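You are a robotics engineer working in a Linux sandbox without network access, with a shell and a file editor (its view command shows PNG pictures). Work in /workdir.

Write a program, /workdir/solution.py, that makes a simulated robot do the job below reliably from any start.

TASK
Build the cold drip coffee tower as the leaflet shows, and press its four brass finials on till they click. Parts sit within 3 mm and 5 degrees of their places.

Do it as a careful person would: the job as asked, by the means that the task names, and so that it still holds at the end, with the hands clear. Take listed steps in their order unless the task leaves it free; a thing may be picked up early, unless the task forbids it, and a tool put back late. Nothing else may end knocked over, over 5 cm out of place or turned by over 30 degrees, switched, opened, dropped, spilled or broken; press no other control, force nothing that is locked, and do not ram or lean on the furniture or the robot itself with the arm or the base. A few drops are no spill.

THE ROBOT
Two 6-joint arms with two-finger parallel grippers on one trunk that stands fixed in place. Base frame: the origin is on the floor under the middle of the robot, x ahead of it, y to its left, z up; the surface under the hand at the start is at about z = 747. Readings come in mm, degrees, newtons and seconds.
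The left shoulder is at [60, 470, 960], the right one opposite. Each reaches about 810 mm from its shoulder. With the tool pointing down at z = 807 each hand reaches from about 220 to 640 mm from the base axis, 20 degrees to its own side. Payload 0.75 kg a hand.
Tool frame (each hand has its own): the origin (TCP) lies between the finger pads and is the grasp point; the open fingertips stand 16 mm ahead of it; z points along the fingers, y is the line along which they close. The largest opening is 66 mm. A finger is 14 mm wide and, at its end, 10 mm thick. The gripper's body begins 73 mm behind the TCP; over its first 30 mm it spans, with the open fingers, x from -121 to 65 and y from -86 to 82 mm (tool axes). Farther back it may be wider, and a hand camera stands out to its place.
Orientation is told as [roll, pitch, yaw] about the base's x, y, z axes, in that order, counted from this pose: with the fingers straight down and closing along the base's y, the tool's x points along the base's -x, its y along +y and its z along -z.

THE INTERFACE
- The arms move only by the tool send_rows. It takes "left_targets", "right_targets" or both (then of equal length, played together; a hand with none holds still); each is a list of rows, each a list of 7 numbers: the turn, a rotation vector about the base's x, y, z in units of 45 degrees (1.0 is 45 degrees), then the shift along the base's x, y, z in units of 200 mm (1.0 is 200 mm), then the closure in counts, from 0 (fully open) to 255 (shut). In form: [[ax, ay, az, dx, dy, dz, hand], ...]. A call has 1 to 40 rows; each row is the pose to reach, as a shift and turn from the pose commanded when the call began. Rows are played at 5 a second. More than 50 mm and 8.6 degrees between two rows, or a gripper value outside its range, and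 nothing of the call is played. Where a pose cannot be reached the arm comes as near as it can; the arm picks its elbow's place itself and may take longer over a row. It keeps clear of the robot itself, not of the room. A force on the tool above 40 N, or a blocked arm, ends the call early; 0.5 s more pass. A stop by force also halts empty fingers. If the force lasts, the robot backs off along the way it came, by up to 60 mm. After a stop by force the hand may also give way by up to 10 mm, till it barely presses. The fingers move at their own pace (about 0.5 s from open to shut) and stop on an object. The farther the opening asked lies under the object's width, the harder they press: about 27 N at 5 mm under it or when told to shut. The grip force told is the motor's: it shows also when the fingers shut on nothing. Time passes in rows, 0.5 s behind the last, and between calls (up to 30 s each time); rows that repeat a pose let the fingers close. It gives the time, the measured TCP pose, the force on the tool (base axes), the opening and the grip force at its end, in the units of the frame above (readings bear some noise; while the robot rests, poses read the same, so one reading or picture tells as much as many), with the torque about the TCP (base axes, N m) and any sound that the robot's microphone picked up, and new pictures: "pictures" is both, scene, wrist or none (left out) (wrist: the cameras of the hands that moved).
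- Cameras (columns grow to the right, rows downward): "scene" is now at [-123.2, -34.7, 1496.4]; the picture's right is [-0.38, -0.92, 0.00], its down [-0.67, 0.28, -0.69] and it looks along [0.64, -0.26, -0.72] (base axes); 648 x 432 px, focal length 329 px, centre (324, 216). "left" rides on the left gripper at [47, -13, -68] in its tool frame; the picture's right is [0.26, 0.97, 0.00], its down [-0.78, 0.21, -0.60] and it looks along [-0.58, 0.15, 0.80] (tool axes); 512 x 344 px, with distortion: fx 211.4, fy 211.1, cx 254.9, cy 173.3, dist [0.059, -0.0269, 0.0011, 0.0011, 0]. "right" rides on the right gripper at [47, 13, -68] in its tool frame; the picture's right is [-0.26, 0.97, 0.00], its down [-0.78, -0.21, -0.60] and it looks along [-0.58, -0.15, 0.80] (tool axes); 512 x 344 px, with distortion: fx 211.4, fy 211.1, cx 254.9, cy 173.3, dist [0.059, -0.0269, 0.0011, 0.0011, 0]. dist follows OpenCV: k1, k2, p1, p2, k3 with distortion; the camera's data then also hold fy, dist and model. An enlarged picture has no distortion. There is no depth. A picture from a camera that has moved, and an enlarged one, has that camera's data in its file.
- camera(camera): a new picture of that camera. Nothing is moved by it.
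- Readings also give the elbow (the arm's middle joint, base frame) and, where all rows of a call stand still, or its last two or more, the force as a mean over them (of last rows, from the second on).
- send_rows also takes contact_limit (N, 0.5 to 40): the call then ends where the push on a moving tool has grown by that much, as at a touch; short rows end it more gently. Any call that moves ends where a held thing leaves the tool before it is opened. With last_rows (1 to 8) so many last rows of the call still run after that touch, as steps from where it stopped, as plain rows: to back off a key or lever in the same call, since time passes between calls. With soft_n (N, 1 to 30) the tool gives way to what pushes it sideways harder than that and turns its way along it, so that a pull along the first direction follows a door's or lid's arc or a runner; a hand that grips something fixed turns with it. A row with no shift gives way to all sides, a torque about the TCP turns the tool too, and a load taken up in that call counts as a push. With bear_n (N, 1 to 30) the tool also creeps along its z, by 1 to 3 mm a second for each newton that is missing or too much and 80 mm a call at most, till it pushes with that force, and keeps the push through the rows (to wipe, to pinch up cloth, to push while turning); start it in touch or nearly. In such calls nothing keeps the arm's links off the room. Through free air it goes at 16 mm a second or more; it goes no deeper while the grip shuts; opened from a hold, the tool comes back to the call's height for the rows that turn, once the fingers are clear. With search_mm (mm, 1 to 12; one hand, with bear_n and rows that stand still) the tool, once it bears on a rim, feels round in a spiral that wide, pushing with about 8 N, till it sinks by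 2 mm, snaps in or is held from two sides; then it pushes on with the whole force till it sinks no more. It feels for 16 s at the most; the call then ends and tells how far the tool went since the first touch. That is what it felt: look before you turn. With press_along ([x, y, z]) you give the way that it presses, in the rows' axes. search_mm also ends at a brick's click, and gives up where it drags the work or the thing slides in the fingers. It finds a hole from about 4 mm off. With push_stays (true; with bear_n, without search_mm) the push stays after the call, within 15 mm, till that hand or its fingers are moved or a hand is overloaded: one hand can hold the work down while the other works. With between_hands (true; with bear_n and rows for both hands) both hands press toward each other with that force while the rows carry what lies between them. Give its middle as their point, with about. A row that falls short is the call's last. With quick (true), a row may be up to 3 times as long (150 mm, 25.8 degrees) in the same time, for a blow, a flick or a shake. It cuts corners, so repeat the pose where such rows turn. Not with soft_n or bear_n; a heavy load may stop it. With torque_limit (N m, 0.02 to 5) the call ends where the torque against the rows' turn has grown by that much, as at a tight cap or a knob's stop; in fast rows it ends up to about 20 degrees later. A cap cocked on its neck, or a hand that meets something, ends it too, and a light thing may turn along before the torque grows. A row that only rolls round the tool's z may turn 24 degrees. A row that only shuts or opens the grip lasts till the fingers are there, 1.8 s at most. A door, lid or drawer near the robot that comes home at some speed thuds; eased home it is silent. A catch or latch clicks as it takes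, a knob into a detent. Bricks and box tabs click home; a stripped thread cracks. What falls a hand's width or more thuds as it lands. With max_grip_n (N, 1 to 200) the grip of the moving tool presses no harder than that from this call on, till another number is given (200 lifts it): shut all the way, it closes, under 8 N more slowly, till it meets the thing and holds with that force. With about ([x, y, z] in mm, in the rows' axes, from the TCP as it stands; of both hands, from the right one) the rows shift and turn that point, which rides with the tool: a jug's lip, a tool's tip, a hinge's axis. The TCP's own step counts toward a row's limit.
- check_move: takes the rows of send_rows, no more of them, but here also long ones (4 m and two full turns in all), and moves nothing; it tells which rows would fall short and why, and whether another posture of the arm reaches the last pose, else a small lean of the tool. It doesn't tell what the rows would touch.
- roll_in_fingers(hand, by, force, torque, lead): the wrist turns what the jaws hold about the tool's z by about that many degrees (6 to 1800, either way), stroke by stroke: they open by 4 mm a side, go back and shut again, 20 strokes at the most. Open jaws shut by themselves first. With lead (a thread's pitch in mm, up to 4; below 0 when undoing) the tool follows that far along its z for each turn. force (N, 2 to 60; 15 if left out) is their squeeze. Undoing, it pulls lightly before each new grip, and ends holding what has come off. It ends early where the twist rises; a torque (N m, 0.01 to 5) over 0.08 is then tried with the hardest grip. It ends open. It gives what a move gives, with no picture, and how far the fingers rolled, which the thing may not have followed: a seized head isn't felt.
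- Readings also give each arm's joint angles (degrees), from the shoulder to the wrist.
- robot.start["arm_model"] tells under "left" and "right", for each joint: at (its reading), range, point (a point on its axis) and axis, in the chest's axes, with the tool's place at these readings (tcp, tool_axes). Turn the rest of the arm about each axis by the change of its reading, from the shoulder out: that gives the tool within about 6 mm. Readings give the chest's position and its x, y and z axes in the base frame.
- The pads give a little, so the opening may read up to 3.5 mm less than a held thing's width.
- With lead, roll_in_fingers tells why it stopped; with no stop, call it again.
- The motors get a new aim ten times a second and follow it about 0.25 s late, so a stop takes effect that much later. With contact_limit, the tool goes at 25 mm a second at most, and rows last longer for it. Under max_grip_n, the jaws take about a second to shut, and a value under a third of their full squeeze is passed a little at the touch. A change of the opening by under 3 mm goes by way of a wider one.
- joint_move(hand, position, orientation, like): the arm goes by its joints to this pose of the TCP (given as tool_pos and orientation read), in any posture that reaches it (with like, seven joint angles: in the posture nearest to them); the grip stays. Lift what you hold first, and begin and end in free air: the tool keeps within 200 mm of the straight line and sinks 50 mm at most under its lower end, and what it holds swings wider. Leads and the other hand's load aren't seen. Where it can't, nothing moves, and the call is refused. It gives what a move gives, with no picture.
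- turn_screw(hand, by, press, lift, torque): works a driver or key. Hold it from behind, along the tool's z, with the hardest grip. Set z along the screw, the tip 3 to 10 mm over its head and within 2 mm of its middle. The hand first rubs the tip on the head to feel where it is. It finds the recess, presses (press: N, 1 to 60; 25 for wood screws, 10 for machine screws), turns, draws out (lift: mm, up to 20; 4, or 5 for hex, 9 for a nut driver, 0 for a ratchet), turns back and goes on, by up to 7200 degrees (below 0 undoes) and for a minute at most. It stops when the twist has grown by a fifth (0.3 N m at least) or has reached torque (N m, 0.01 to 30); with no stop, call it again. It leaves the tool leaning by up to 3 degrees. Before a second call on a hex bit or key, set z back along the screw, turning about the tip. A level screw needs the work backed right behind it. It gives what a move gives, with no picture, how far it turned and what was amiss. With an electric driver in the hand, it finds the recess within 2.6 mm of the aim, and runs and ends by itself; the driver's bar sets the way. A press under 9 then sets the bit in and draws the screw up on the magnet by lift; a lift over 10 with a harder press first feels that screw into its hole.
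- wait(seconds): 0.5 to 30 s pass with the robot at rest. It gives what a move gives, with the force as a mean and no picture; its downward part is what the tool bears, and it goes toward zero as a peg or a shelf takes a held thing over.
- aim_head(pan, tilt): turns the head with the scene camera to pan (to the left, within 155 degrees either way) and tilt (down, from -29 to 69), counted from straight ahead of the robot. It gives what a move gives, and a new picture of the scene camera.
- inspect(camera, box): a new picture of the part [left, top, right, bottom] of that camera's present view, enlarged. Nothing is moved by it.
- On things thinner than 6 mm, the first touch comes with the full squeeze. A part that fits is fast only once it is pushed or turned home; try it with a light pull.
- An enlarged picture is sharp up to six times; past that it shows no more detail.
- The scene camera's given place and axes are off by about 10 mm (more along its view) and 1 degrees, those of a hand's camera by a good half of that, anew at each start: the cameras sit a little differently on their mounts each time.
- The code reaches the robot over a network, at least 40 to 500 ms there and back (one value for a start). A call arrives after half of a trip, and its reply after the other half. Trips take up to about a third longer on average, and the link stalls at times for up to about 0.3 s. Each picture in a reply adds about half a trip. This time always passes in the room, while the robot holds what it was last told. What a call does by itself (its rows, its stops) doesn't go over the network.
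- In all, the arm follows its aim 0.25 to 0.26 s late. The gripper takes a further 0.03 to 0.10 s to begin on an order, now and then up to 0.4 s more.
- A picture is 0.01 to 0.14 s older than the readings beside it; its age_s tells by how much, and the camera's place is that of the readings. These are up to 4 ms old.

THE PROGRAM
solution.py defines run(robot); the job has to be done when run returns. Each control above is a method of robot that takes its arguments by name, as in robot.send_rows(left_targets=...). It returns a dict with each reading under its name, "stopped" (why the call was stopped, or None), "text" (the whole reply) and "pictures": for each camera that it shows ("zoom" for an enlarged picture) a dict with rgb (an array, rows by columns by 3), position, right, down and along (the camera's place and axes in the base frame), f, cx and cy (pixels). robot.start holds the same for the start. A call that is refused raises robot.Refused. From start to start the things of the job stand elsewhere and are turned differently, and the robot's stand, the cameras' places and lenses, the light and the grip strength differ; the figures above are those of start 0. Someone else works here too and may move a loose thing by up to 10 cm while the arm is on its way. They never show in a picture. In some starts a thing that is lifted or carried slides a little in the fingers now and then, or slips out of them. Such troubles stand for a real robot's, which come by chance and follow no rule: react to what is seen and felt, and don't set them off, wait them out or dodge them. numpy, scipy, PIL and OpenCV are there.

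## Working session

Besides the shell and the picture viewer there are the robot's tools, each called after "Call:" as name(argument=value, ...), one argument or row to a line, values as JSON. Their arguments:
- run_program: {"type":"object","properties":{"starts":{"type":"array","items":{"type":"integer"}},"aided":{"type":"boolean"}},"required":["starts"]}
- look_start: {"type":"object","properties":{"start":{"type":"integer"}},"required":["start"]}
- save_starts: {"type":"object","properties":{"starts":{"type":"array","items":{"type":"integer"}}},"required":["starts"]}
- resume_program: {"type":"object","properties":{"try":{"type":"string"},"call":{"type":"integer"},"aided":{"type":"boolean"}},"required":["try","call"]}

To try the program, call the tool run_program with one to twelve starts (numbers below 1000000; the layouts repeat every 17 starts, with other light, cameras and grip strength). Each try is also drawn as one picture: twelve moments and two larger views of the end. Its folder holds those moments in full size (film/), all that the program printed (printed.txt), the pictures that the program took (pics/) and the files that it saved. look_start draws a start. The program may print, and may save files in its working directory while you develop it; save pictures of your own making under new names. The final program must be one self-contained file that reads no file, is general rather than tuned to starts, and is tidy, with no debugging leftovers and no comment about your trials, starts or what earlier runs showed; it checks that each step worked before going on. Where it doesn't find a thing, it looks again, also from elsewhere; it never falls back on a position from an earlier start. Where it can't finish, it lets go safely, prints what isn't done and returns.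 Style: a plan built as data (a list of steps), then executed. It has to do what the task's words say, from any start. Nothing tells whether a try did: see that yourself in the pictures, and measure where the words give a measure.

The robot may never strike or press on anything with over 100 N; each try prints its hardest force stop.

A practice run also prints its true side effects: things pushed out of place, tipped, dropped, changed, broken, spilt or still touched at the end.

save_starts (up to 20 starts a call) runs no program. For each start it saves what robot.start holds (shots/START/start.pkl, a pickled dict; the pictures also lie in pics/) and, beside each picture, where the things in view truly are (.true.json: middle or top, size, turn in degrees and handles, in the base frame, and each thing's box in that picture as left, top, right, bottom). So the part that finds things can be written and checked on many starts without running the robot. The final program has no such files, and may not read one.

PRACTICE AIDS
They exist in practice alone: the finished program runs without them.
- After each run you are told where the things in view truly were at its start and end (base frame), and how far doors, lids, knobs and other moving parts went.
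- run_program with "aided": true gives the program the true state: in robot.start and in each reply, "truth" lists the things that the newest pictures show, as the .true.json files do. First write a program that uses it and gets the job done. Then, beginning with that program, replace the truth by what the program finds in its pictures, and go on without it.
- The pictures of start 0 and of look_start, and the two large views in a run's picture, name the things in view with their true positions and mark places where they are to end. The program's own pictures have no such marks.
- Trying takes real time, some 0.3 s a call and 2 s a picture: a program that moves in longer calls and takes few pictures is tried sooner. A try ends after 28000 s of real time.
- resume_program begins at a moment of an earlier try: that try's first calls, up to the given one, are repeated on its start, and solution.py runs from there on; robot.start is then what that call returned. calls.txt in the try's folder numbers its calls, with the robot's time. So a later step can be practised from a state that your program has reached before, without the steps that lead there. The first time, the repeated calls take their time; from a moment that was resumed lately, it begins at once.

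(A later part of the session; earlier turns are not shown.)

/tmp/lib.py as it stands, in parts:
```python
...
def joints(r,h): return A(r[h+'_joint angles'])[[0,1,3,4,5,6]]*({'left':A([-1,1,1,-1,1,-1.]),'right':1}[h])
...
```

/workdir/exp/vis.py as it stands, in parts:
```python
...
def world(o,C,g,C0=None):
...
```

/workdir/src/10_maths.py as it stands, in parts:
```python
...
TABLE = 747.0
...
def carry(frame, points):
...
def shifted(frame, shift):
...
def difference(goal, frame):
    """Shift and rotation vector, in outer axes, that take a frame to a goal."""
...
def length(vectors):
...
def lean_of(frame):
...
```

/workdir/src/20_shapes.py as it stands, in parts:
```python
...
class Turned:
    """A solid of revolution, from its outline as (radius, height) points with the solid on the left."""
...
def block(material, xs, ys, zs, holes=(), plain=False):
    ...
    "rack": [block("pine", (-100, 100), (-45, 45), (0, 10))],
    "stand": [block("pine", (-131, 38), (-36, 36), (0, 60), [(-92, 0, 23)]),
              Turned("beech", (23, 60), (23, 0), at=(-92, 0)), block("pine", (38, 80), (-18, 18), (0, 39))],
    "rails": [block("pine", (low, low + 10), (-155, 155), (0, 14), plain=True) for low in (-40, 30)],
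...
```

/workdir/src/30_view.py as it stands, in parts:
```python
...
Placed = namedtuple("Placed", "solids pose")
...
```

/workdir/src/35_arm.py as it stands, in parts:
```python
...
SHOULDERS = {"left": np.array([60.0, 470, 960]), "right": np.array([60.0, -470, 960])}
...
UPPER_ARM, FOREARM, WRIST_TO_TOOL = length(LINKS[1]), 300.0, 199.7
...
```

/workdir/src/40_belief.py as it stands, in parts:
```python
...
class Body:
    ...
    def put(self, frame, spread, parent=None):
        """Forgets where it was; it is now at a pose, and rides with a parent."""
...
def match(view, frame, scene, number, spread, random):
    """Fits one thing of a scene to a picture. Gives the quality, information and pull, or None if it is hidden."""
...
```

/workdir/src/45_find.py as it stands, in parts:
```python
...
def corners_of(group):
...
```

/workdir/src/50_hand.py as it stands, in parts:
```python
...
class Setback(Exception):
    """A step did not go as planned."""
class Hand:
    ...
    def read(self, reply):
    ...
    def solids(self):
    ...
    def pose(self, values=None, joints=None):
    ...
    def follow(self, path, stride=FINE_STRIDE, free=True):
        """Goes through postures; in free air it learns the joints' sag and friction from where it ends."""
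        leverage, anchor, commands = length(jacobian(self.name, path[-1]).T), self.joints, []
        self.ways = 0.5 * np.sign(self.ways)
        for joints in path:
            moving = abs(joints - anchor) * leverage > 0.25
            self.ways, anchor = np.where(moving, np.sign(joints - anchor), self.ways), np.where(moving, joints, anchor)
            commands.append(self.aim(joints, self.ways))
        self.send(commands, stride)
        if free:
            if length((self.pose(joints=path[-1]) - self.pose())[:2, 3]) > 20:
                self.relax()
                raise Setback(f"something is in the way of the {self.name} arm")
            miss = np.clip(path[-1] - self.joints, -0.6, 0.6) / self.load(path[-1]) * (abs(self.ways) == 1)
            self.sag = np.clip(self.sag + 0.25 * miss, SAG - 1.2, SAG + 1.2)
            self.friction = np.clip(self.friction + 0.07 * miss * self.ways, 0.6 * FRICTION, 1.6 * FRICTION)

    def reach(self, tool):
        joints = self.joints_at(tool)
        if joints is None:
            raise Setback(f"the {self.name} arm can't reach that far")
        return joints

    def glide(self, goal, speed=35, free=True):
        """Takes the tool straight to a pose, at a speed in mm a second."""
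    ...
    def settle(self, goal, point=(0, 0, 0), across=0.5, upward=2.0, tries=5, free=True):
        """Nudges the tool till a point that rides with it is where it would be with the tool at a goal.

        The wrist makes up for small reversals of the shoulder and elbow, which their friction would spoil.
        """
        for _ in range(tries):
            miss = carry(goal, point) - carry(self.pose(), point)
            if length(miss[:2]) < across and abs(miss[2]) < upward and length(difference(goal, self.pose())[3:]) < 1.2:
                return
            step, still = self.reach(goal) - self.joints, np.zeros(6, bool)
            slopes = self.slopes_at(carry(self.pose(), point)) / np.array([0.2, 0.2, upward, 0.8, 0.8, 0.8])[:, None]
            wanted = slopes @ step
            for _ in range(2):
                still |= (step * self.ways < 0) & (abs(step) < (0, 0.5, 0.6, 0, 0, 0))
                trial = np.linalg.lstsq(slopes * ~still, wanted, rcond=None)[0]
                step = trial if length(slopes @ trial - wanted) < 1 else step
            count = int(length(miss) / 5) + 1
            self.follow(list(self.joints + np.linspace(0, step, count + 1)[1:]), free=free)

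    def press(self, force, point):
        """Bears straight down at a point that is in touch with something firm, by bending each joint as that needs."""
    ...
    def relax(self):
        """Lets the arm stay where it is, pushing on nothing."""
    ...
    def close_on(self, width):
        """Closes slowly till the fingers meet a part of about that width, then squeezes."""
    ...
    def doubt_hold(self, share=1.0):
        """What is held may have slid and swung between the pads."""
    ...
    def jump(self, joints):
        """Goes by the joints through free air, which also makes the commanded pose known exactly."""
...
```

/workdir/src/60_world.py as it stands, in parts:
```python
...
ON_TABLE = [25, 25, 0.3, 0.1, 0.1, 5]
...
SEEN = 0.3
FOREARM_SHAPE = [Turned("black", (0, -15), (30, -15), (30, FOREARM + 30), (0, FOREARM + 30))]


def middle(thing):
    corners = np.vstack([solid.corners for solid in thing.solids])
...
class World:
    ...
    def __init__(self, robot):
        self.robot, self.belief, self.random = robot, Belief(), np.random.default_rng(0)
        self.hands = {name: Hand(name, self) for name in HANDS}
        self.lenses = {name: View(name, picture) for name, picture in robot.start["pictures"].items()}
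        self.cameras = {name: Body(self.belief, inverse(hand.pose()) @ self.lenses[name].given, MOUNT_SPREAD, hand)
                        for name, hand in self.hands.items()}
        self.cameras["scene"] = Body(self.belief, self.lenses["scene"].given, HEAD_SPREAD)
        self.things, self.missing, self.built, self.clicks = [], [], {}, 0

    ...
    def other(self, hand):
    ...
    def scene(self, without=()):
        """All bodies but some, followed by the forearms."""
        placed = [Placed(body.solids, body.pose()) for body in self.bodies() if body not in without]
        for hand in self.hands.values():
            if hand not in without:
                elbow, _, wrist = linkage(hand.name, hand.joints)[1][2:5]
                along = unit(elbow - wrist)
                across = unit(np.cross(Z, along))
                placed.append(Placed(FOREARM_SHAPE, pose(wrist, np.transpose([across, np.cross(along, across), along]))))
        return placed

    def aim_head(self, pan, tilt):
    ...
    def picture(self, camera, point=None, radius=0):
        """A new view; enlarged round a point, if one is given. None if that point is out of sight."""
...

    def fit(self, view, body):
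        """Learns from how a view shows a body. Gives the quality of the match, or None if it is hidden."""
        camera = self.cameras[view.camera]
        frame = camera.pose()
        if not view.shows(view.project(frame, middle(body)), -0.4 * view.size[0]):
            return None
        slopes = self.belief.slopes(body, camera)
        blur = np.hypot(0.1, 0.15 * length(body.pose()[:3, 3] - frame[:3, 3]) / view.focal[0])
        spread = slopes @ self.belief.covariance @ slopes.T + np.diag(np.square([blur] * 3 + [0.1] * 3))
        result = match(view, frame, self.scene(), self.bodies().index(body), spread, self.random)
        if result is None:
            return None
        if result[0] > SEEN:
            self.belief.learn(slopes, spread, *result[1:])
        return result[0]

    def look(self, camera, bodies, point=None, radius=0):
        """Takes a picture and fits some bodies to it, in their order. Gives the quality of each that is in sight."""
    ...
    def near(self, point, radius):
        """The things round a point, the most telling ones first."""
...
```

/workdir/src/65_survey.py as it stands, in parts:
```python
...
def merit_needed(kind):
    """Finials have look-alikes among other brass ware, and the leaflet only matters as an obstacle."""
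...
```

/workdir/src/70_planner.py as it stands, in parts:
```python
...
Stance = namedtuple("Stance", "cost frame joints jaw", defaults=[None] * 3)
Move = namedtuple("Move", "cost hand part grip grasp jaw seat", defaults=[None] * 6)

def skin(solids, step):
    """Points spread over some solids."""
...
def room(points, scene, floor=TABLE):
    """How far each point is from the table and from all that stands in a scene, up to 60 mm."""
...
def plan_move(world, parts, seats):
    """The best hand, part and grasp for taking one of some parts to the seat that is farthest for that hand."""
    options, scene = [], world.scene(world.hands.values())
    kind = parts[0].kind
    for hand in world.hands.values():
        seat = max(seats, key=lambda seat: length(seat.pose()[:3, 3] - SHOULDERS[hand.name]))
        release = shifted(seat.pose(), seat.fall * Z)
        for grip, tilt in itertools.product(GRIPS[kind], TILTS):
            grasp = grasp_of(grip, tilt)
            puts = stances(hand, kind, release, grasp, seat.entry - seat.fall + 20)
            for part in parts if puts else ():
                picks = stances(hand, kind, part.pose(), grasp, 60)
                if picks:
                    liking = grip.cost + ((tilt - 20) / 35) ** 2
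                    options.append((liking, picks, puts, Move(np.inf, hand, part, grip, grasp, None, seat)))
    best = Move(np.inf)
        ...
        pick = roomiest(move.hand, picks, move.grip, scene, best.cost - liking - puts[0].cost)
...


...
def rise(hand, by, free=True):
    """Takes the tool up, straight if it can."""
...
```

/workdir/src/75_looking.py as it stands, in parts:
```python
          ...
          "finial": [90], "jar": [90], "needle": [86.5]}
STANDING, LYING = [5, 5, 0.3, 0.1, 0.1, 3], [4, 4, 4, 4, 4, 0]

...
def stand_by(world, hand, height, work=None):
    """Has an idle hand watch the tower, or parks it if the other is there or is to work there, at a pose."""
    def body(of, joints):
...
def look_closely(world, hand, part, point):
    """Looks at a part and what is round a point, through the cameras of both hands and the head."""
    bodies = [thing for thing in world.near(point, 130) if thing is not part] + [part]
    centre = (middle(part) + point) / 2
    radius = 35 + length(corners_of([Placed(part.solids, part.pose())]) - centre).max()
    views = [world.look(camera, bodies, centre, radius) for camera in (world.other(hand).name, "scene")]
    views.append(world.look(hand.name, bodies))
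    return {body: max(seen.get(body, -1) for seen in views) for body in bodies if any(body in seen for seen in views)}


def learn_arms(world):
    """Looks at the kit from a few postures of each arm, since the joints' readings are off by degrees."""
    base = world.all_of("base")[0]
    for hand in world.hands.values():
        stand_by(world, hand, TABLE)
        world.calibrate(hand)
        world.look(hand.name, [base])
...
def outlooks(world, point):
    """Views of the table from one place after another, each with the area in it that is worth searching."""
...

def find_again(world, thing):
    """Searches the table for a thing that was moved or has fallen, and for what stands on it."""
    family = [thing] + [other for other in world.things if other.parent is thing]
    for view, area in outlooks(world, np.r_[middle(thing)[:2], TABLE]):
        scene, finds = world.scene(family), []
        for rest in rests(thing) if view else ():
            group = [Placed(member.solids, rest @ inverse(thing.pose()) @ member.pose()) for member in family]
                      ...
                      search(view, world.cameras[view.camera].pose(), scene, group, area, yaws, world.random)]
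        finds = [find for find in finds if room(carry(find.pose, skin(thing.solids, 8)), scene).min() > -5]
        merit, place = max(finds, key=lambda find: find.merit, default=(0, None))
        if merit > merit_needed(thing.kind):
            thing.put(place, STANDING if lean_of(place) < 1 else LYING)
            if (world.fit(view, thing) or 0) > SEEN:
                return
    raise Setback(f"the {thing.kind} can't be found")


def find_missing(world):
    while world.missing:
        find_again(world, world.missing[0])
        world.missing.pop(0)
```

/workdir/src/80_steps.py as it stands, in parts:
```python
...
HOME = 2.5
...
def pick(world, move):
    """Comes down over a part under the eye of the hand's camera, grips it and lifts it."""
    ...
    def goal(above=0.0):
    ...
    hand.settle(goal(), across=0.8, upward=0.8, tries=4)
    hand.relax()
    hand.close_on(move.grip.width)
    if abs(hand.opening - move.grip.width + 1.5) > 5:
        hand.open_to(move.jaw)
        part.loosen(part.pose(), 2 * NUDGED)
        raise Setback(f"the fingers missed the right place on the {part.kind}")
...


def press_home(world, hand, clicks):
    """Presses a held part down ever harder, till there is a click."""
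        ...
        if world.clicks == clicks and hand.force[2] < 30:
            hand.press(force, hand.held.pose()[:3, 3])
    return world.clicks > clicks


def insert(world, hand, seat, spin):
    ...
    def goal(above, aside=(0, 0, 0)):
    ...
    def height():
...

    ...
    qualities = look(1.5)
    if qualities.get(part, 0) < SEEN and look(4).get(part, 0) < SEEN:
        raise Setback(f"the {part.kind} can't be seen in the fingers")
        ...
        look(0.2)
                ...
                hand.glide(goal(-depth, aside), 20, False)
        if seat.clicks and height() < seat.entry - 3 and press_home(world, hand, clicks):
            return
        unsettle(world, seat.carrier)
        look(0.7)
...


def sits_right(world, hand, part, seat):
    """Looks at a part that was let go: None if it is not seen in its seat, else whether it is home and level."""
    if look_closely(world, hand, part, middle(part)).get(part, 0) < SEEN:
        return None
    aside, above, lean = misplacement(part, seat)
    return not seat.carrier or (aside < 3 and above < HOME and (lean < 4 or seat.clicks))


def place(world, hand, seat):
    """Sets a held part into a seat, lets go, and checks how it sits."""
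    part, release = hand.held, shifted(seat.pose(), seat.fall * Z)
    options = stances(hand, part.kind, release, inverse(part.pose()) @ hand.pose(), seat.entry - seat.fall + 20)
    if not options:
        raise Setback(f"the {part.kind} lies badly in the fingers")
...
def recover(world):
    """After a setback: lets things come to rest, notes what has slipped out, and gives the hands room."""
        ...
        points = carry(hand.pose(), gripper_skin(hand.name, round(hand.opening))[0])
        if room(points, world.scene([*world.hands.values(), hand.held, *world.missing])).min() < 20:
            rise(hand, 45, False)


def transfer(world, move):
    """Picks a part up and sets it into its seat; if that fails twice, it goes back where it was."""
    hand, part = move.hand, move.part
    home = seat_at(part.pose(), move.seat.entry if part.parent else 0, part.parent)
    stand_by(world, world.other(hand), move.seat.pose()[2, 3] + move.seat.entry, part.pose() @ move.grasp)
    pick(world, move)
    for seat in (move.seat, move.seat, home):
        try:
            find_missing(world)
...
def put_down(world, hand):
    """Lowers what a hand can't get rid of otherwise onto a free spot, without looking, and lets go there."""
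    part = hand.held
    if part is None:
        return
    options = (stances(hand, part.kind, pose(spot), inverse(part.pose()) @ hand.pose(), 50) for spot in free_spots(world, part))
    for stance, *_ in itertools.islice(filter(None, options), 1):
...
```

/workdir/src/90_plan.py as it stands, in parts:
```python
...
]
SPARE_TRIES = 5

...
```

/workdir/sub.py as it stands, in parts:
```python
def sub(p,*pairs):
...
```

View /workdir/pics/ov.jpg

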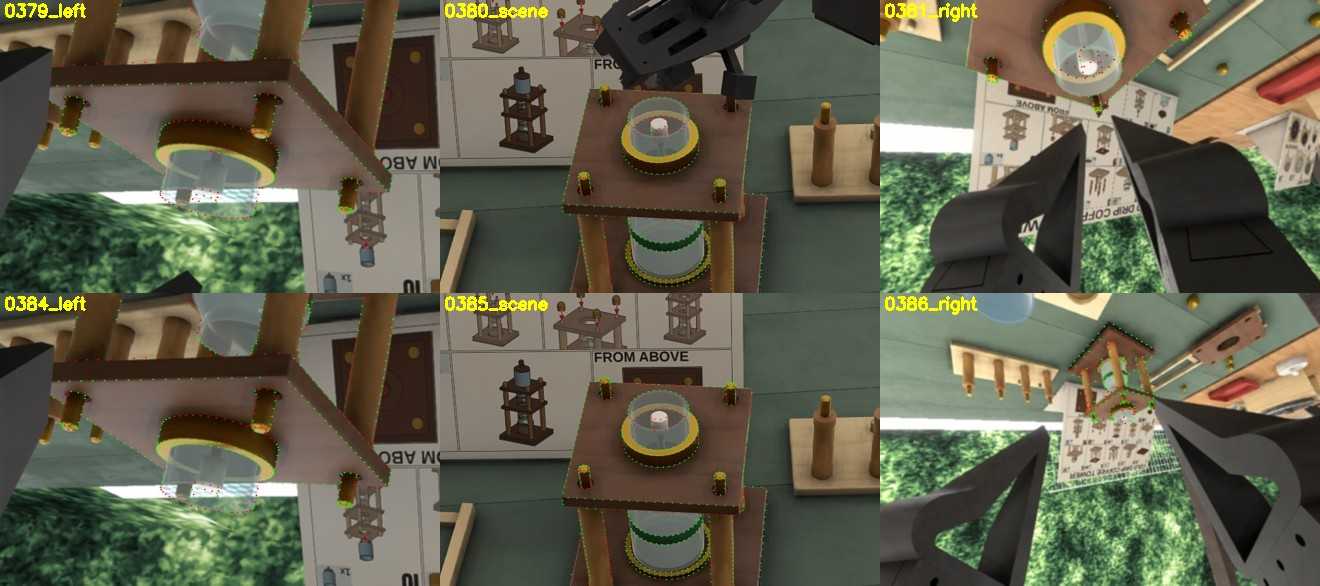

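```bash
cd /workdir; for s in 121 117 111 115 119; do echo "=== $s"; cat runs/023_start$s/printed.txt | cut -c1-110 | uniq -c | head -24; done; tail -42 runs/023_start121/log.txt | cut -c1-170
```

```text
=== 121
      1 TEST DROP short pillar [ 630. -314.  785.]
      1 Setback: test drop.
      1 Giving up, as the right arm was stopped: stopped in row 10 (right hand): the held thing left the tool; the com
      1 calls 396 t 773.9 cpu 121 MB 213
=== 117
      1 TEST DROP long pillar [ 611. -385.  819.]
      1 Setback: test drop.
      1 The long pillar has slipped out.
      2 Setback: the long pillar is not where it was.
      1 TEST DROP filter [ 319. -384.  808.]
      1 Setback: test drop.
      1 The filter has slipped out.
      1 TEST DROP short pillar [ 540. -226.  925.]
      1 Setback: test drop.
      1 The short pillar has slipped out.
      1 TEST DROP finial [546. 236. 809.]
      1 Setback: test drop.
      1 The finial has slipped out.
      1 TEST DROP jar [ 404. -316.  835.]
      1 Setback: test drop.
      1 The jar has slipped out.
      5 Setback: the jar can't be found.
      1 Giving up, as there were too many setbacks. Not done: water jar, lid, needle.
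      1 calls 900 t 1669.4 cpu 420 MB 222
=== 111
      1 Setback: the carafe is not where it was.
      1 TEST DROP carafe [ 360. -271.  890.]
      1 Setback: test drop.
      1 The carafe has slipped out.
      1 TEST DROP long pillar [ 593. -134.  820.]
      1 Setback: test drop.
      1 The long pillar has slipped out.
      1 TEST DROP chamber [565. -14. 789.]
      1 Setback: test drop.
      1 The chamber has slipped out.
      1 TEST DROP short pillar [ 587. -246.  941.]
      1 Setback: test drop.
      1 The short pillar has slipped out.
      1 Setback: the short pillar is not where it was.
      4 Setback: no way was found to grasp the short pillar.
      1 Giving up, as there were too many setbacks. Not done: short pillars, upper plate, finials, water jar, lid, nee
      1 calls 564 t 1296.3 cpu 345 MB 221
=== 115
      1 Setback: the carafe is not where it was.
      1 TEST DROP long pillar [ 677. -245.  782.]
      1 Setback: test drop.
      1 TEST DROP filter [ 382. -348.  888.]
      1 Setback: test drop.
      1 The filter has slipped out.
      5 Setback: the filter can't be found.
      1 Giving up, as there were too many setbacks. Not done: filter, short pillars, upper plate, finials, water jar, 
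      1 calls 421 t 823.2 cpu 269 MB 216
=== 119
      1 TEST DROP long pillar [ 616. -408.  819.]
      1 Setback: test drop.
      1 The long pillar has slipped out.
      1 TEST DROP long pillar [ 602. -331.  931.]
      1 Setback: test drop.
      1 The long pillar has slipped out.
      1 Setback: the long pillar is not where it was.
      1 TEST DROP long pillar [ 596. -283.  933.]
      1 Setback: test drop.
      1 The long pillar has slipped out.
      2 Setback: the long pillar is not where it was.
      1 Giving up, as there were too many setbacks. Not done: long pillars, lower plate, coffee chamber, filter, short
      1 calls 315 t 630.8 cpu 159 MB 196
  [363] right f211: plate 0.60/0.8/0.1 chamb 0.43/0.1/0.0 long 0.49/0.2/0.1 long 0.56/0.1/0.0 long 0.67/0.0/0.0 filte 0.38/1.6/1.9
  == FREE filter q0.70 part-seat [-3.  -0.1  0.1] lean 2.5 corr [-2.7  1.2  0.1  1.   2.   0. ]
#364 t691 send r x17 p[ 231.9 -277.9 1022.9] F[3.7 5.3 3.4] g17.6 0.0  
#365 t693 send r x3 p[ 231.6 -277.9 1022.7] F[3.1 2.9 1.4] g65.8 0.0  
  [366] left f1036: base 0.55/0.1/0.0 plate 0.46/0.0/0.0 caraf 0.64/0.1/0.0 chamb 0.69/0.0/0.0 long 0.67/0.0/0.0 long 0.61/0.1/0.0 long 0.48/0.1/0.0 long 0.59/0.0/0.0 fil
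  [367] scene f1496: base 0.63/0.1/0.0 plate 0.46/0.0/0.0 caraf 0.84/0.0/0.0 chamb 0.57/0.0/0.0 long 0.66/0.1/0.0 long 0.53/0.0/0.0 long 0.54/0.0/0.0 long 0.69/0.1/0.0 fi
  [368] right f211: base 0.53/0.3/0.0 plate 0.55/0.4/0.0 caraf 0.69/0.2/0.0 chamb 0.52/0.0/0.0 long 0.44/0.2/0.0 long 0.62/0.2/0.0 long 0.59/0.1/0.0
  == FREE filter q0.70 part-seat [-1.4 -0.2 -0. ] lean 0.6 corr [-1.5  0.4 -0.1  0.2  0.3 -0.1]
>> bring short pillars (cpu 116)
>> pick short pillar right tilt 28 h 36 jaw 33 cost 1.8 at [ 631.3 -314.8  756.5] (cpu 119)
#369 t700 send r x3 p[ 232.2 -277.9 1022.9] F[4.3 2.6 2.6] g32.9 0.1  
#370 t705 send r x19 p[ 630.9 -315.4  884.7] F[-12.8  -2.2   0.5] g32.9 0.1  
  [371] right f211: rack 0.73/0.7/0.1 short 0.77/1.0/0.2 short 0.69/0.4/0.3 short 0.73/0.3/0.4 short 0.66/0.2/0.2
#372 t708 send r x9 p[ 630.3 -316.1  861.3] F[2.3 0.1 3.7] g32.9 0.2  
#373 t710 send r x4 p[ 631.3 -315.6  860.6] F[1.6 0.8 4.3] g32.9 0.0  
  [374] right f211: short 0.68/0.4/0.1
#375 t713 send r x10 p[ 630.8 -315.8  813.9] F[3.1 0.3 4.6] g32.9 0.0  
  [376] right f211: short 0.66/0.7/0.3
#377 t716 send r x4 p[ 630.5 -314.   810.3] F[-0.7 -1.4  2.4] g32.9 0.1  
#378 t717 send r x4 p[ 630.5 -315.1  809.9] F[ 0.2 -0.1  0.6] g32.9 0.1  
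#379 t719 send r x6 p[ 630.9 -316.3  809.9] F[10.   2.6 -4.6] g32.9 0.2  
#380 t721 send r x6 p[ 630.8 -315.4  810.4] F[-6.2 -1.3  2.7] g32.9 0.0  
#381 t723 send r x4 p[ 630.9 -315.1  810.3] F[-2.6 -0.7  0.5] g32.9 0.1  
#382 t725 send r x8 p[ 630.9 -315.   810.4] F[-0.9 -0.3  1.4] g18.0 19.6  
#383 t727 send r x6 p[ 630.7 -314.4  837. ] F[ 0.   0.  -5.3] g27.5 0.0  
#384 t729 send r x5 p[ 631.1 -314.1  839.1] F[-0.2 -0.5  0.6] g16.4 21.1  
!! Setback in pick test drop
!! Setback in bring test drop
#385 t732 wait  
#386 t735 send r x9 p[ 631.7 -312.5  882.3] F[-0.4  0.3 -6.5] g16.5 21.2  
#387 t744 send r x40 p[ 384.8 -231.8  912.1] F[ 0.8 -0.2  3.8] g16.5 21.1  
#388 t746 send r x9 p[ 379.9 -236.1  841.3] F[1.8 1.6 3.5] g16.5 21.1  
#389 t749 send r x14 p[ 380.3 -237.2  806.5] F[-0.6 -0.5 -3.5] g0.2 16.3 stopped in row 10 (right hand): the held thing left the tool; the commanded pose is now the measu
#390 t753 send l x16 p[ 231.7  498.  1033.8] F[ 1.6  1.  -4. ] g65.8 0.0  
#391 t758 send r x18 p[ 318.7 -234.7  845.8] F[ 1.3 -0.2  4.9] g0.2 16.5  
#392 t762 send r x15 p[ 319.2 -236.2  801.1] F[1.8 0.8 4.6] g0.2 16.6  
#393 t763 send r x4 p[ 319.2 -236.   800.8] F[-1.  -0.2 -1.6] g0.2 16.8  
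#394 t765 send r x3 p[ 318.7 -235.   800.9] F[ 4.4  2.3 -1.6] g65.9 0.1  
#395 t768 send r x13 p[ 320.1 -233.5  874. ] F[ 0.2  0.1 -5.5] g65.9 0.0  
#396 t774 send r x23 p[ 229.  -498.2 1032.6] F[ 7.4 -0.2  2. ] g65.9 0.0  
left offsets [ 1.  -0.   0.2 -3.9  1.2 -1.8  8.6  3.2  2. ] sag [0.23, -1.4, -0.33, -0.02, -0.11, -0.15] [0.18, 1.05, 0.36, 0.17, 0.16, 0.18]
right offsets [-0.1  0.2 -0.4 -0.7 -1.2 -5.4 -7.3 -1.1 -0.5] sag [-0.07, -0.63, -0.27, 0.02, -0.4, 0.0] [0.12, 0.97, 0.36, 0.16, 0.16, 0.16]
```

```bash
cd /workdir; for f in runs/0{19,20,21,22,23}_*/log.txt; do grep -H -B2 "^#.*held thing left" $f | cut -c1-130; done; echo; grep -h "is not where it was" runs/02[23]*/printed.txt | sort | uniq -c; grep -l "Setback" runs/022*/printed.txt | xargs grep -H "Setback" | cut -c1-150
```

```text
runs/019_start17/log.txt-#1 t114 wait  
runs/019_start17/log.txt:#2 t116 send r x5 p[ 300.8 -554.4  877.1] F[-0.4  1.8 -0.7] g0.2 25.0 stopped in row 5 (right hand): the 
runs/020_start17/log.txt-#7 t125 send r x6 p[ 300.6 -554.   864.4] F[ 0.7 -0.4 -9. ] g57.2 32.6  
runs/020_start17/log.txt-  [8] right f211: caraf 0.63/0.0/0.0
runs/020_start17/log.txt:#9 t128 send r x6 p[ 301.  -553.3  872.8] F[-2.9  2.2 -0.7] g0.1 25.1 stopped in row 6 (right hand): the 
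runs/022_start109/log.txt-#546 t938 send l x4 p[375.6 347.8 767.3] F[ 0.   0.6 -0.2] g33.0 0.1  
runs/022_start109/log.txt-#547 t940 send l x8 p[376.6 347.6 768.2] F[ 1.  -1.2  3. ] g17.2 23.3  
runs/022_start109/log.txt:#548 t943 send l x13 p[376.  347.8 810.6] F[-0.9 -1.   4.6] g0.0 18.5 stopped in row 9 (left hand): the 
runs/023_start112/log.txt-#303 t674 send r x4 p[ 523.2 -378.4  825. ] F[-3.6 -1.1 -0.1] g60.0 0.1  
runs/023_start112/log.txt-#304 t676 send r x8 p[ 523.2 -377.3  824.9] F[-1.8  0.2  1.1] g43.1 32.0  
runs/023_start112/log.txt:#305 t680 send r x13 p[ 523.1 -378.3  886.3] F[4.5 0.4 2.2] g0.1 25.6 stopped in row 13 (right hand): th
runs/023_start121/log.txt-#387 t744 send r x40 p[ 384.8 -231.8  912.1] F[ 0.8 -0.2  3.8] g16.5 21.1  
runs/023_start121/log.txt-#388 t746 send r x9 p[ 379.9 -236.1  841.3] F[1.8 1.6 3.5] g16.5 21.1  
runs/023_start121/log.txt:#389 t749 send r x14 p[ 380.3 -237.2  806.5] F[-0.6 -0.5 -3.5] g0.2 16.3 stopped in row 10 (right hand):

      5 Setback: the carafe is not where it was.
      1 Setback: the finial is not where it was.
      5 Setback: the long pillar is not where it was.
      1 Setback: the short pillar is not where it was.
runs/022_start104/printed.txt:Setback: the filter does not sit right.
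runs/022_start104/printed.txt:Setback: no way was found to grasp the filter.
runs/022_start104/printed.txt:Setback: no way was found to grasp the filter.
runs/022_start104/printed.txt:Setback: no way was found to grasp the filter.
runs/022_start104/printed.txt:Setback: no way was found to grasp the filter.
runs/022_start104/printed.txt:Setback: no way was found to grasp the filter.
runs/022_start106/printed.txt:Setback: the carafe is not where it was.
runs/022_start108/printed.txt:Setback: the fingers missed the right place on the chamber.
runs/022_start108/printed.txt:Setback: the fingers missed the right place on the chamber.
runs/022_start108/printed.txt:Setback: the left arm was stopped: stopped in row 9 (left hand): the arm was blocked (hand on the other arm); the comman
runs/022_start108/printed.txt:Setback: the left arm was stopped: stopped in row 14 (left hand): the force on the tool passed its limit at 40 N (the re
runs/022_start109/printed.txt:Setback: the left arm was stopped: stopped in row 9 (left hand): the held thing left the tool; the commanded pose is now
```

```bash
cd /workdir; grep -n -E "^>> (find|pick)|!! Setback in (pick|find)|search|^  \[" runs/023_start119/log.txt | awk '/find_again/{c=9} c-->0' | cut -c1-170 | head -70
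```

```text
203:>> find_again long pillar (cpu 85)
204:  search right 0.70[ 622. -402.] 0.65[ 615. -357.] 0.46[ 612. -314.] 0.14[ 623. -287.] 0.05[ 641. -326.]
205:  search right 0.76[ 615. -407.] 0.75[ 615. -308.] 0.47[ 615. -357.] 0.16[ 558. -364.] 0.14[ 621. -292.]
206:  search right 0.31[ 653. -380.] 0.31[ 659. -375.] 0.00[ 507. -279.] 0.00[ 537. -377.] 0.00[ 553. -297.]
208:>> pick long pillar right tilt 20 h 81 jaw 33 cost 1.9 at [ 614.9 -406.8  757.2] (cpu 99)
211:  [178] right f211: long 0.69/0.6/0.1
212:  [181] right f211: rack 0.84/0.3/0.0 long 0.73/0.2/0.1 long 0.73/0.3/0.1 long 0.72/0.4/0.0 short 0.68/0.1/0.0 short 0.55/0.1/0.1
214:  [183] right f211: long 0.71/0.3/0.0
216:  [185] right f211: long 0.67/0.3/0.0
274:>> find_again long pillar (cpu 110)
275:  search right 0.53[ 618. -357.] 0.43[ 614. -308.] 0.11[ 561. -230.] 0.10[ 571. -248.] 0.07[ 594. -243.]
276:  search right 0.75[ 615. -308.] 0.58[ 614. -357.] 0.10[ 591. -324.] 0.09[ 566. -252.] 0.08[ 562. -237.]
277:  search right 0.33[ 607. -365.] 0.30[ 614. -383.] 0.25[ 606. -324.] 0.20[ 615. -315.] 0.10[ 653. -408.]
279:>> pick long pillar right tilt 20 h 81 jaw 33 cost 1.9 at [ 615.6 -307.5  756.8] (cpu 119)
282:  [233] right f211: long 0.67/0.9/0.0
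283:  [236] right f211: rack 0.63/0.8/0.0 chamb 0.47/0.2/0.0 long 0.74/1.2/0.1
284:!! Setback in pick the long pillar is not where it was
287:>> find_again long pillar (cpu 119)
288:  search right 0.76[ 621. -362.] 0.58[ 614. -307.] 0.28[ 637. -369.] 0.21[ 650. -376.] 0.08[ 579. -300.]
289:  search right 0.86[ 614. -308.] 0.84[ 614. -357.] 0.29[ 629. -367.] 0.05[ 576. -250.] 0.04[ 634. -304.]
290:  search right 0.42[ 636. -374.] 0.33[ 665. -390.] 0.21[ 586. -405.] 0.12[ 658. -310.] 0.10[ 575. -297.]
292:>> pick long pillar right tilt 20 h 81 jaw 33 cost 1.9 at [ 614.7 -307.   757. ] (cpu 130)
295:  [239] right f211: long 0.77/1.1/0.1
296:  [242] right f211: rack 0.64/0.4/0.0 chamb 0.51/0.3/0.0 long 0.75/0.2/0.0
297:  [243] right f211: long 0.86/0.7/0.6
299:  [245] right f211: long 0.93/0.6/0.1
313:>> find_again long pillar (cpu 132)
314:  search right 0.58[ 618. -360.] 0.17[ 639. -370.] 0.09[ 601. -351.] 0.09[ 691. -123.] 0.05[ 580. -231.]
315:  search right 0.63[ 613. -357.] 0.16[ 634. -367.] 0.09[ 683. -132.] 0.08[ 580. -233.] 0.03[ 592. -349.]
316:  search right 0.37[ 616. -374.] 0.32[ 618. -370.] 0.00[ 591. -227.] 0.00[ 580. -288.] 0.00[ 592. -227.]
318:>> pick long pillar right tilt 20 h 81 jaw 33 cost 1.9 at [ 613.1 -357.   757.1] (cpu 139)
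321:  [256] right f211: long 0.66/0.5/0.1
322:  [259] right f211: rack 0.66/0.9/0.1 chamb 0.66/0.7/0.1 long 0.71/0.4/0.0 long 0.05/0.0/0.0 short 0.59/0.6/0.1
324:  [261] right f211: long 0.69/0.5/0.1
326:  [263] right f211: long 0.66/0.5/0.1
376:>> find_again long pillar (cpu 147)
377:  search right 0.25[ 587. -314.] 0.08[ 585. -244.] 0.05[ 575. -256.] 0.05[ 632. -303.] 0.02[ 592. -217.]
378:  search right 0.26[ 582. -314.] 0.06[ 656. -167.] 0.06[ 580. -253.] 0.05[ 566. -263.] 0.02[ 573. -339.]
379:  search right 0.28[ 588. -328.] 0.23[ 590. -279.] 0.20[ 589. -326.] 0.16[ 594. -277.] 0.00[ 558. -185.]
382:  search scene 0.51[ 530. -295.] 0.49[ 524. -434.] 0.47[ 523. -387.] 0.45[ 522. -339.] 0.29[ 596. -317.]
383:  search scene 0.61[ 476. -149.] 0.53[ 520. -385.] 0.51[ 522. -433.] 0.48[ 520. -338.] 0.41[ 511. -288.]
384:  search scene 0.64[ 668. -341.] 0.40[ 672. -343.] 0.29[ 591. -426.] 0.27[ 591. -374.] 0.07[ 591. -172.]
387:>> pick long pillar right tilt 79 h 60 jaw 24 cost 9.9 at [ 610.5 -304.4  754.7] (cpu 159)
390:  [307] scene f1501: long 0.54/2.5/4.7
```

```bash
cd /workdir; grep -n -E "^>> |!! Setback in (pick|find|move)|search" runs/023_start111/log.txt | tail -32 | cut -c1-150; grep -n -E "^>> |!! Setback in (pick|find|move)|search" runs/023_start117/log.txt | awk '/find_again jar/{c=14} c-->0' | head -16 | cut -c1-150
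```

```text
557:>> bring short pillars (cpu 284)
558:>> pick short pillar right tilt 28 h 36 jaw 33 cost 2.4 at [ 578.2 -246.6  756.6] (cpu 288)
574:>> place short pillar seat [389.9  74.5 882.9] (cpu 289)
580:>> find_again short pillar (cpu 289)
581:  search right 0.38[ 544. -159.] 0.20[ 648. -222.] 0.08[ 500. -166.] 0.05[ 540. -140.] 0.04[ 625. -226.]
582:  search right 0.63[ 544. -154.] 0.46[ 561. -201.] 0.24[ 548. -178.] 0.21[ 644. -226.] 0.09[ 608. -214.]
583:  search right 0.59[ 640. -201.] 0.38[ 627. -209.] 0.14[ 515. -168.] 0.10[ 673. -219.] 0.05[ 693. -197.]
584:>> bring short pillars (cpu 292)
585:>> pick short pillar right tilt 28 h 44 jaw 33 cost 2.9 at [ 560.  -200.1  756.8] (cpu 297)
602:>> place short pillar seat [389.9  74.6 882.8] (cpu 297)
631:>> bring short pillars (cpu 304)
632:>> pick short pillar right tilt 20 h 36 jaw 33 cost 2.3 at [ 543.  -153.5  756.6] (cpu 308)
636:!! Setback in pick the short pillar is not where it was
639:>> find_again short pillar (cpu 309)
640:  search right 0.11[ 558. -198.] 0.10[ 531. -183.] 0.09[ 521. -140.] 0.09[ 599. -179.] 0.06[ 513. -166.]
641:  search right 0.37[ 544. -154.] 0.12[ 519. -159.] 0.09[ 527. -179.] 0.09[ 550. -192.] 0.02[ 567. -159.]
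642:  search right 0.82[ 648. -210.] 0.43[ 649. -214.] 0.27[ 557. -156.] 0.19[ 608. -189.] 0.14[ 549. -154.]
643:>> bring short pillars (cpu 319)
644:>> pick short pillar right tilt 20 h 36 jaw 33 cost 2.3 at [ 543.9 -153.8  757.4] (cpu 322)
659:>> place short pillar seat [484.5 -23.6 882.2] (cpu 322)
686:>> bring short pillars (cpu 329)
687:>> move_closer short pillar (cpu 329)
688:!! Setback in move_closer no way was found to grasp the short pillar
692:>> bring short pillars (cpu 333)
693:>> move_closer short pillar (cpu 334)
694:!! Setback in move_closer no way was found to grasp the short pillar
697:>> bring short pillars (cpu 337)
698:>> move_closer short pillar (cpu 338)
699:!! Setback in move_closer no way was found to grasp the short pillar
702:>> bring short pillars (cpu 341)
703:>> move_closer short pillar (cpu 342)
704:!! Setback in move_closer no way was found to grasp the short pillar
1000:>> find_again jar (cpu 289)
1001:  search right 0.40[ 421. -331.] 0.09[ 419. -280.] 0.07[ 364. -388.] 0.05[ 447. -396.] 0.04[ 499. -171.]
1002:  search right 0.73[ 401. -318.] 0.10[ 440. -349.] 0.09[ 385. -416.] 0.06[ 352. -373.] 0.04[ 428. -440.]
1003:  search right 0.25[ 472. -351.] 0.20[ 456. -304.] 0.20[ 426. -335.] 0.06[ 387. -394.] 0.03[ 359. -411.]
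1006:  search scene 0.58[ 425. -332.] 0.08[ 380. -304.] 0.06[ 270. -223.] 0.04[ 454. -162.] 0.02[ 422. -231.]
1007:  search scene 0.76[ 404. -318.] 0.06[ 258. -279.] 0.06[ 257. -219.] 0.06[ 372. -135.] 0.06[ 360. -289.]
1008:  search scene 0.30[ 467. -359.] 0.16[ 472. -339.] 0.04[ 535. -387.] 0.00[ 612. -122.] 0.00[ 552. -104.]
1010:  search scene 0.62[ 427. -331.] 0.36[470. -47.] 0.13[ 379. -303.] 0.10[420. -45.] 0.04[449.  46.]
1011:  search scene 0.78[ 405. -319.] 0.31[449. -49.] 0.08[401. -45.] 0.07[ 361. -289.] 0.06[500.  47.]
1012:  search scene 0.35[ 471. -356.] 0.19[ 450. -364.] 0.03[462. -26.] 0.02[647. -65.] 0.02[627. -84.]
1014:  search right 0.44[ 418. -315.] 0.14[490. -68.] 0.13[ 441. -270.] 0.10[452. -79.] 0.05[ 360. -334.]
1015:  search right 0.49[ 402. -317.] 0.39[461. -76.] 0.10[ 524. -153.] 0.06[377. -76.] 0.05[ 350. -331.]
1016:  search right 0.10[ 440. -292.] 0.10[497. -62.] 0.09[ 321. -232.] 0.08[ 315. -278.] 0.05[487. -66.]
1018:!! Setback in find_again the jar can't be found
1020:>> find_again jar (cpu 320)
1021:  search right 0.27[ 395. -325.] 0.15[ 431. -258.] 0.13[ 473. -221.] 0.07[ 357. -428.] 0.04[ 407. -363.]
```

```bash
cd /workdir
cat > /tmp/p.py <<'E'
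exec(open('/workdir/sub.py').read())
sub('src/20_shapes.py',
'''    "stand": [block("pine", (-131, 38), (-36, 36), (0, 60), [(-92, 0, 23)]),
              Turned("beech", (23, 60), (23, 0), at=(-92, 0)), block("pine", (38, 80), (-18, 18), (0, 39))],''',
'''    "stand": [block("pine", (-131, 38), (-36, 36), (0, 60), [(-92, 0, 23), (0, 0, 23)]),
              *[Turned("beech", (23, 60), (23, 0), at=(x, 0)) for x in (-92, 0)],
              block("pine", (38, 80), (-18, 18), (0, 39), [(62, 0, 3)])],''')
sub('src/60_world.py',
'''FOREARM_SHAPE = [Turned("black", (0, -15), (30, -15), (30, FOREARM + 30), (0, FOREARM + 30))]
''','''FOREARM_SHAPE = [Turned("black", (0, -15), (30, -15), (30, FOREARM + 30), (0, FOREARM + 30))]
DECK = [block("black", (-200, 196), (-630, 630), (700, 840), plain=True),
        *[Turned("black", (0, 840), (120, 840), (120, 925), (0, 925), at=at[:2]) for at in SHOULDERS.values()]]
''',
'''"""All bodies but some, followed by the forearms."""''','''"""All bodies but some, followed by the forearms and the deck that the arms stand on."""''',
'''        return placed
''','''        return placed + [Placed(DECK, pose())]
''',
'''        self.things, self.missing, self.built, self.clicks = [], [], {}, 0''',
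'''        self.things, self.missing, self.failures, self.built, self.clicks = [], [], [], {}, 0''',
'''    def fit(self, view, body):
        """Learns from how a view shows a body. Gives the quality of the match, or None if it is hidden."""''',
'''    def fit(self, view, body, needed=SEEN):
        """Gives the quality with which a view shows a body, or None if it is hidden; learns from a good match."""''',
'''        if result[0] > SEEN:''','''        if result[0] > needed:''')
sub('src/50_hand.py',
'''            if length((self.pose(joints=path[-1]) - self.pose())[:2, 3]) > 20:
''','''            if length((self.pose(joints=path[-1]) - self.pose())[:3, 3] * (1, 1, 0.6)) > 20 or self.flipped():
''',
'''    def reach(self, tool):''','''    def flipped(self):
        """Whether the forearm has rolled over, as it may when the wrist passes through its straight position."""
        return abs(self.joints[3]) > 100

    def reach(self, tool):''')
sub('src/70_planner.py',
'''Move = namedtuple("Move", "cost hand part grip grasp jaw seat", defaults=[None] * 6)''',
'''Move = namedtuple("Move", "cost hand part grip tilt grasp jaw seat", defaults=[None] * 7)''',
'''                    liking = grip.cost + ((tilt - 20) / 35) ** 2
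                    options.append((liking, picks, puts, Move(np.inf, hand, part, grip, grasp, None, seat)))''',
'''                    liking = grip.cost + ((tilt - 20) / 35) ** 2 + sum(
                        2 * np.exp(-abs(tilt - failure.tilt) / 25) for failure in world.failures
                        if failure.hand is hand and failure.part is part)
                    options.append((liking, picks, puts, Move(np.inf, hand, part, grip, tilt, grasp, None, seat)))''')
sub('src/75_looking.py',
'''    bodies = [thing for thing in world.near(point, 130) if thing is not part] + [part]
    centre = (middle(part) + point) / 2
    radius = 35 + length(corners_of([Placed(part.solids, part.pose())]) - centre).max()
    views = [world.look(camera, bodies, centre, radius) for camera in (world.other(hand).name, "scene")]
    views.append(world.look(hand.name, bodies))
    return {body: max(seen.get(body, -1) for seen in views) for body in bodies if any(body in seen for seen in views)}
''','''    centre = (middle(part) + point) / 2
    radius = 35 + length(corners_of([Placed(part.solids, part.pose())]) - centre).max()
    views = [world.picture(camera, centre, radius) for camera in (world.other(hand).name, "scene")]
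    views, qualities = list(filter(None, views + [world.picture(hand.name)])), {}
    for view, thing in itertools.product(views, world.near(point, 130)):
        if thing is not part and (quality := world.fit(view, thing)) is not None:
            qualities[thing] = max(quality, qualities.get(thing, -1))
    merits = {view: world.fit(view, part, np.inf) or 0 for view in views}
    qualities[part] = max(merits.values())
    for view in sorted(views, key=merits.get, reverse=True):
        world.fit(view, part, max(SEEN, qualities[part] / 2))
    return qualities
''',
'''"""Looks at a part and what is round a point, through the cameras of both hands and the head."""''',
'''"""Looks at a part and what is round a point through all cameras; the clearest view of the part counts first."""''',
'''STANDING, LYING = [5, 5, 0.3, 0.1, 0.1, 3], [4, 4, 4, 4, 4, 0]''',
'''STANDING, ASKEW = [5, 5, 0.3, 0.1, 0.1, 3], [4, 4, 4, 4, 4, 3]''',
'''def find_again(world, thing):''','''def borne(world, family, place, eye):
    """Where a thing that seems to be at a place truly rests, as it may lie on a board; None if there is no room."""
    points = skin(family[0].solids, 8)
    core, scene = (points + points.mean(0)) / 2, world.scene(family)
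    if room(carry(place, core), [placed for placed in scene if isinstance(placed.solids[0], Turned)]).min() < 0:
        return None
    ray = eye - carry(place, points.mean(0))
    places = (shifted(place, ray / ray[2] * lift) for lift in range(0, 27, 2))
    return next((place for place in places if room(carry(place, points), scene).min() > -3), None)


def find_again(world, thing):''',
'''        finds = [find for find in finds if room(carry(find.pose, skin(thing.solids, 8)), scene).min() > -5]
        merit, place = max(finds, key=lambda find: find.merit, default=(0, None))
        if merit > merit_needed(thing.kind):
            thing.put(place, STANDING if lean_of(place) < 1 else LYING)
            if (world.fit(view, thing) or 0) > SEEN:
                return
''','''        for find in sorted(finds, key=lambda find: -find.merit):
            place = borne(world, family, find.pose, world.cameras[view.camera].pose()[:3, 3])
            if find.merit > merit_needed(thing.kind) and place is not None:
                thing.put(place, STANDING if lean_of(place) + place[2, 3] - TABLE < 1 else ASKEW)
                if (world.fit(view, thing) or 0) > SEEN:
                    return
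''',
'''    family = [thing] + [other for other in world.things if other.parent is thing]
    for view, area in outlooks(world, np.r_[middle(thing)[:2], TABLE]):
''','''    family = [thing] + [other for other in world.things if other.parent is thing]
    last_seen = thing.pose()
    for view, area in outlooks(world, np.r_[middle(thing)[:2], TABLE]):
''',
'''    raise Setback(f"the {thing.kind} can't be found")''','''    thing.put(last_seen, ON_TABLE)
    raise Setback(f"the {thing.kind} can't be found")''')
sub('src/80_steps.py',
'''    hand.relax()
    hand.close_on(move.grip.width)
''','''    hand.relax()
    if length(difference(goal(), hand.pose())[:3]) > 8:
        raise Setback(f"the fingers can't get at the {part.kind}")
    hand.close_on(move.grip.width)
''',
'''        if seat.clicks and height() < seat.entry - 3 and press_home(world, hand, clicks):
            return
''','''        if seat.clicks and height() < seat.entry - 3:
            press_home(world, hand, clicks)
        if seat.clicks and world.clicks > clicks:
            if height() > 4:
                hand.glide(goal(0), 20, False)
            return
''',
'''            hand.press(force, hand.held.pose()[:3, 3])
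    return world.clicks > clicks
''','''            hand.press(force, hand.held.pose()[:3, 3])
''',
'''    if qualities.get(part, 0) < SEEN and look(4).get(part, 0) < SEEN:''','''    if qualities[part] < SEEN and look(4)[part] < SEEN:''',
'''    if look_closely(world, hand, part, middle(part)).get(part, 0) < SEEN:''','''    if look_closely(world, hand, part, middle(part))[part] < SEEN:''',
'''(aside < 3 and above < HOME and (lean < 4 or seat.clicks))''','''(aside < 4 and above < HOME and (lean < 5 or seat.clicks))''',
'''        if room(points, world.scene([*world.hands.values(), hand.held, *world.missing])).min() < 20:
            rise(hand, 45, False)
''','''        if room(points, world.scene([*world.hands.values(), hand.held, *world.missing])).min() < 20:
            rise(hand, 45, False)
        if hand.flipped():
            rise(hand, 100, False)
            hand.jump(hand.reach(hand.pose()))
''',
'''    stand_by(world, world.other(hand), move.seat.pose()[2, 3] + move.seat.entry, part.pose() @ move.grasp)
    pick(world, move)
''','''    stand_by(world, world.other(hand), move.seat.pose()[2, 3] + move.seat.entry, part.pose() @ move.grasp)
    world.failures.append(move)
    pick(world, move)
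''',
'''            place(world, hand, seat)
            return seat is move.seat
''','''            place(world, hand, seat)
            if seat is move.seat:
                world.failures.clear()
            return seat is move.seat
''',
'''    """Lowers what a hand can't get rid of otherwise onto a free spot, without looking, and lets go there."""
    part = hand.held
    if part is None:
        return
''','''    """Lowers what a hand can't get rid of otherwise onto a free spot, and lets go there."""
    part = hand.held
    if part is None:
        return
    hand.doubt_hold(4)
    world.look(hand.name, [part])
''')
sub('src/75_looking.py','''def find_missing(world):
    while world.missing:
''','''def find_missing(world):
    while world.missing:
        world.failures.clear()
''')
sub('src/90_plan.py',
'''    for _ in range(tries):
        try:
            find_missing(world)
            if action(world, *arguments):
                return
        except Setback as setback:
            print(f"Setback: {setback}.")
            with contextlib.suppress(Setback):
                recover(world)
            for hand in world.hands.values():
                put_down(world, hand)
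''','''    upset = False
    for _ in range(tries):
        try:
            if upset:
                recover(world)
            for hand in world.hands.values():
                put_down(world, hand)
            find_missing(world)
            upset = False
            if action(world, *arguments):
                return
        except Setback as setback:
            print(f"Setback: {setback}.")
            upset = True
''','SPARE_TRIES = 5','SPARE_TRIES = 9')
E
python3 /tmp/p.py; cat /tmp/e.py; cat dev.py
```

```text
import sys; NS=list(map(int,sys.argv[1:])); sys.argv=sys.argv[:1]
exec(open('/workdir/dev.py').read())
def wl(n):
    w=pickle.load(open(f'/tmp/w{n}.pkl','rb')); w.built={'base':w.all_of('base')}; w.missing=[]
    for t in w.things: t.solids=SHAPES[t.kind]
    return w
def why(w,parts,seats):
    sc=w.scene(w.hands.values())
    for hand in w.hands.values():
      seat=max(seats,key=lambda seat: length(seat.pose()[:3,3]-SHOULDERS[hand.name]))
      for part in parts:
        for grip in GRIPS[part.kind]:
            o=[]
            for tilt in range(0,80,7):
                g=grasp_of(grip,tilt); pk=stances(hand,part.kind,part.pose(),g,60); pt=stances(hand,part.kind,shifted(seat.pose(),seat.fall*Z),g,seat.entry+20-seat.fall)
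                af=w.scene([*w.hands.values(),part])+[Placed(part.solids,seat.pose())]
                o.append(('-' if not pk else 'x' if roomiest(hand,pk,grip,sc).frame is None else 'P')+('-' if not pt else 'x' if roomiest(hand,pt,grip,af).frame is None else 'S'))
            if any(x[0]!='-' for x in o): print('    ',hand.name,part.pose()[:2,3].round(),seat.pose()[:2,3].round(),grip.floor,' '.join(o))
for n in NS:
    w=wl(n); o=[]; t0=time.time()
    for step in PLAN:
        w.built[step.name]=[]
        while seats:=free_seats(w,step):
            parts=[p for p in w.all_of(step.part) if not any(p in d for d in w.built.values())]
            m=plan_move(w,parts,seats)
            if m is None: o.append(step.part[:3]+':NONE'); part,seat=parts[0],seats[0]; print(n,step.name); why(w,parts,seats)
            else: part,seat=m.part,m.seat; o.append(f"{step.part[:3]}:{m.hand.name[0]}{180-lean_of(m.grasp):.0f}/{m.cost:.0f}")
            part.put(seat.pose(),SEATED,seat.carrier); w.built[step.name].append(part)
    print(n,round(time.time()-t0),w.built['base'][0].pose()[:2,3].round(),' '.join(o))
import os; os.environ['OMP_NUM_THREADS']='1'; os.environ['OPENBLAS_NUM_THREADS']='1'
import glob,pickle,time,json,sys
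for _f in sorted(glob.glob('/workdir/src/[0-9]*.py')): exec(compile(open(_f).read(),_f,'exec'))
np.set_printoptions(precision=2,suppress=True,linewidth=170); cv2.setNumThreads(1); A=np.array
def overlay(v,frame,scene,k=1,gamma=1,outl=None):
    im=cv2.resize((255*(v.rgb[:,:,::-1]/255.)**gamma).astype(np.uint8),None,fx=k,fy=k,interpolation=cv2.INTER_CUBIC)
    for o in (outl or v.outlines(frame,scene,range(len(scene)))).values():
        off,w=v.edge_offsets(o,2)
        for p,a,b in zip(o.pixels,off,w): cv2.circle(im,tuple(int(x) for x in ((p+.5)*k-.5)*16),12,(0,255,0) if b>.3 and abs(a)<1 else (0,0,255),-1,cv2.LINE_AA,4)
    return im
def truth(s): return json.load(open(f'/workdir/shots/{s}/pics/000_scene.true.json'))['things']
```

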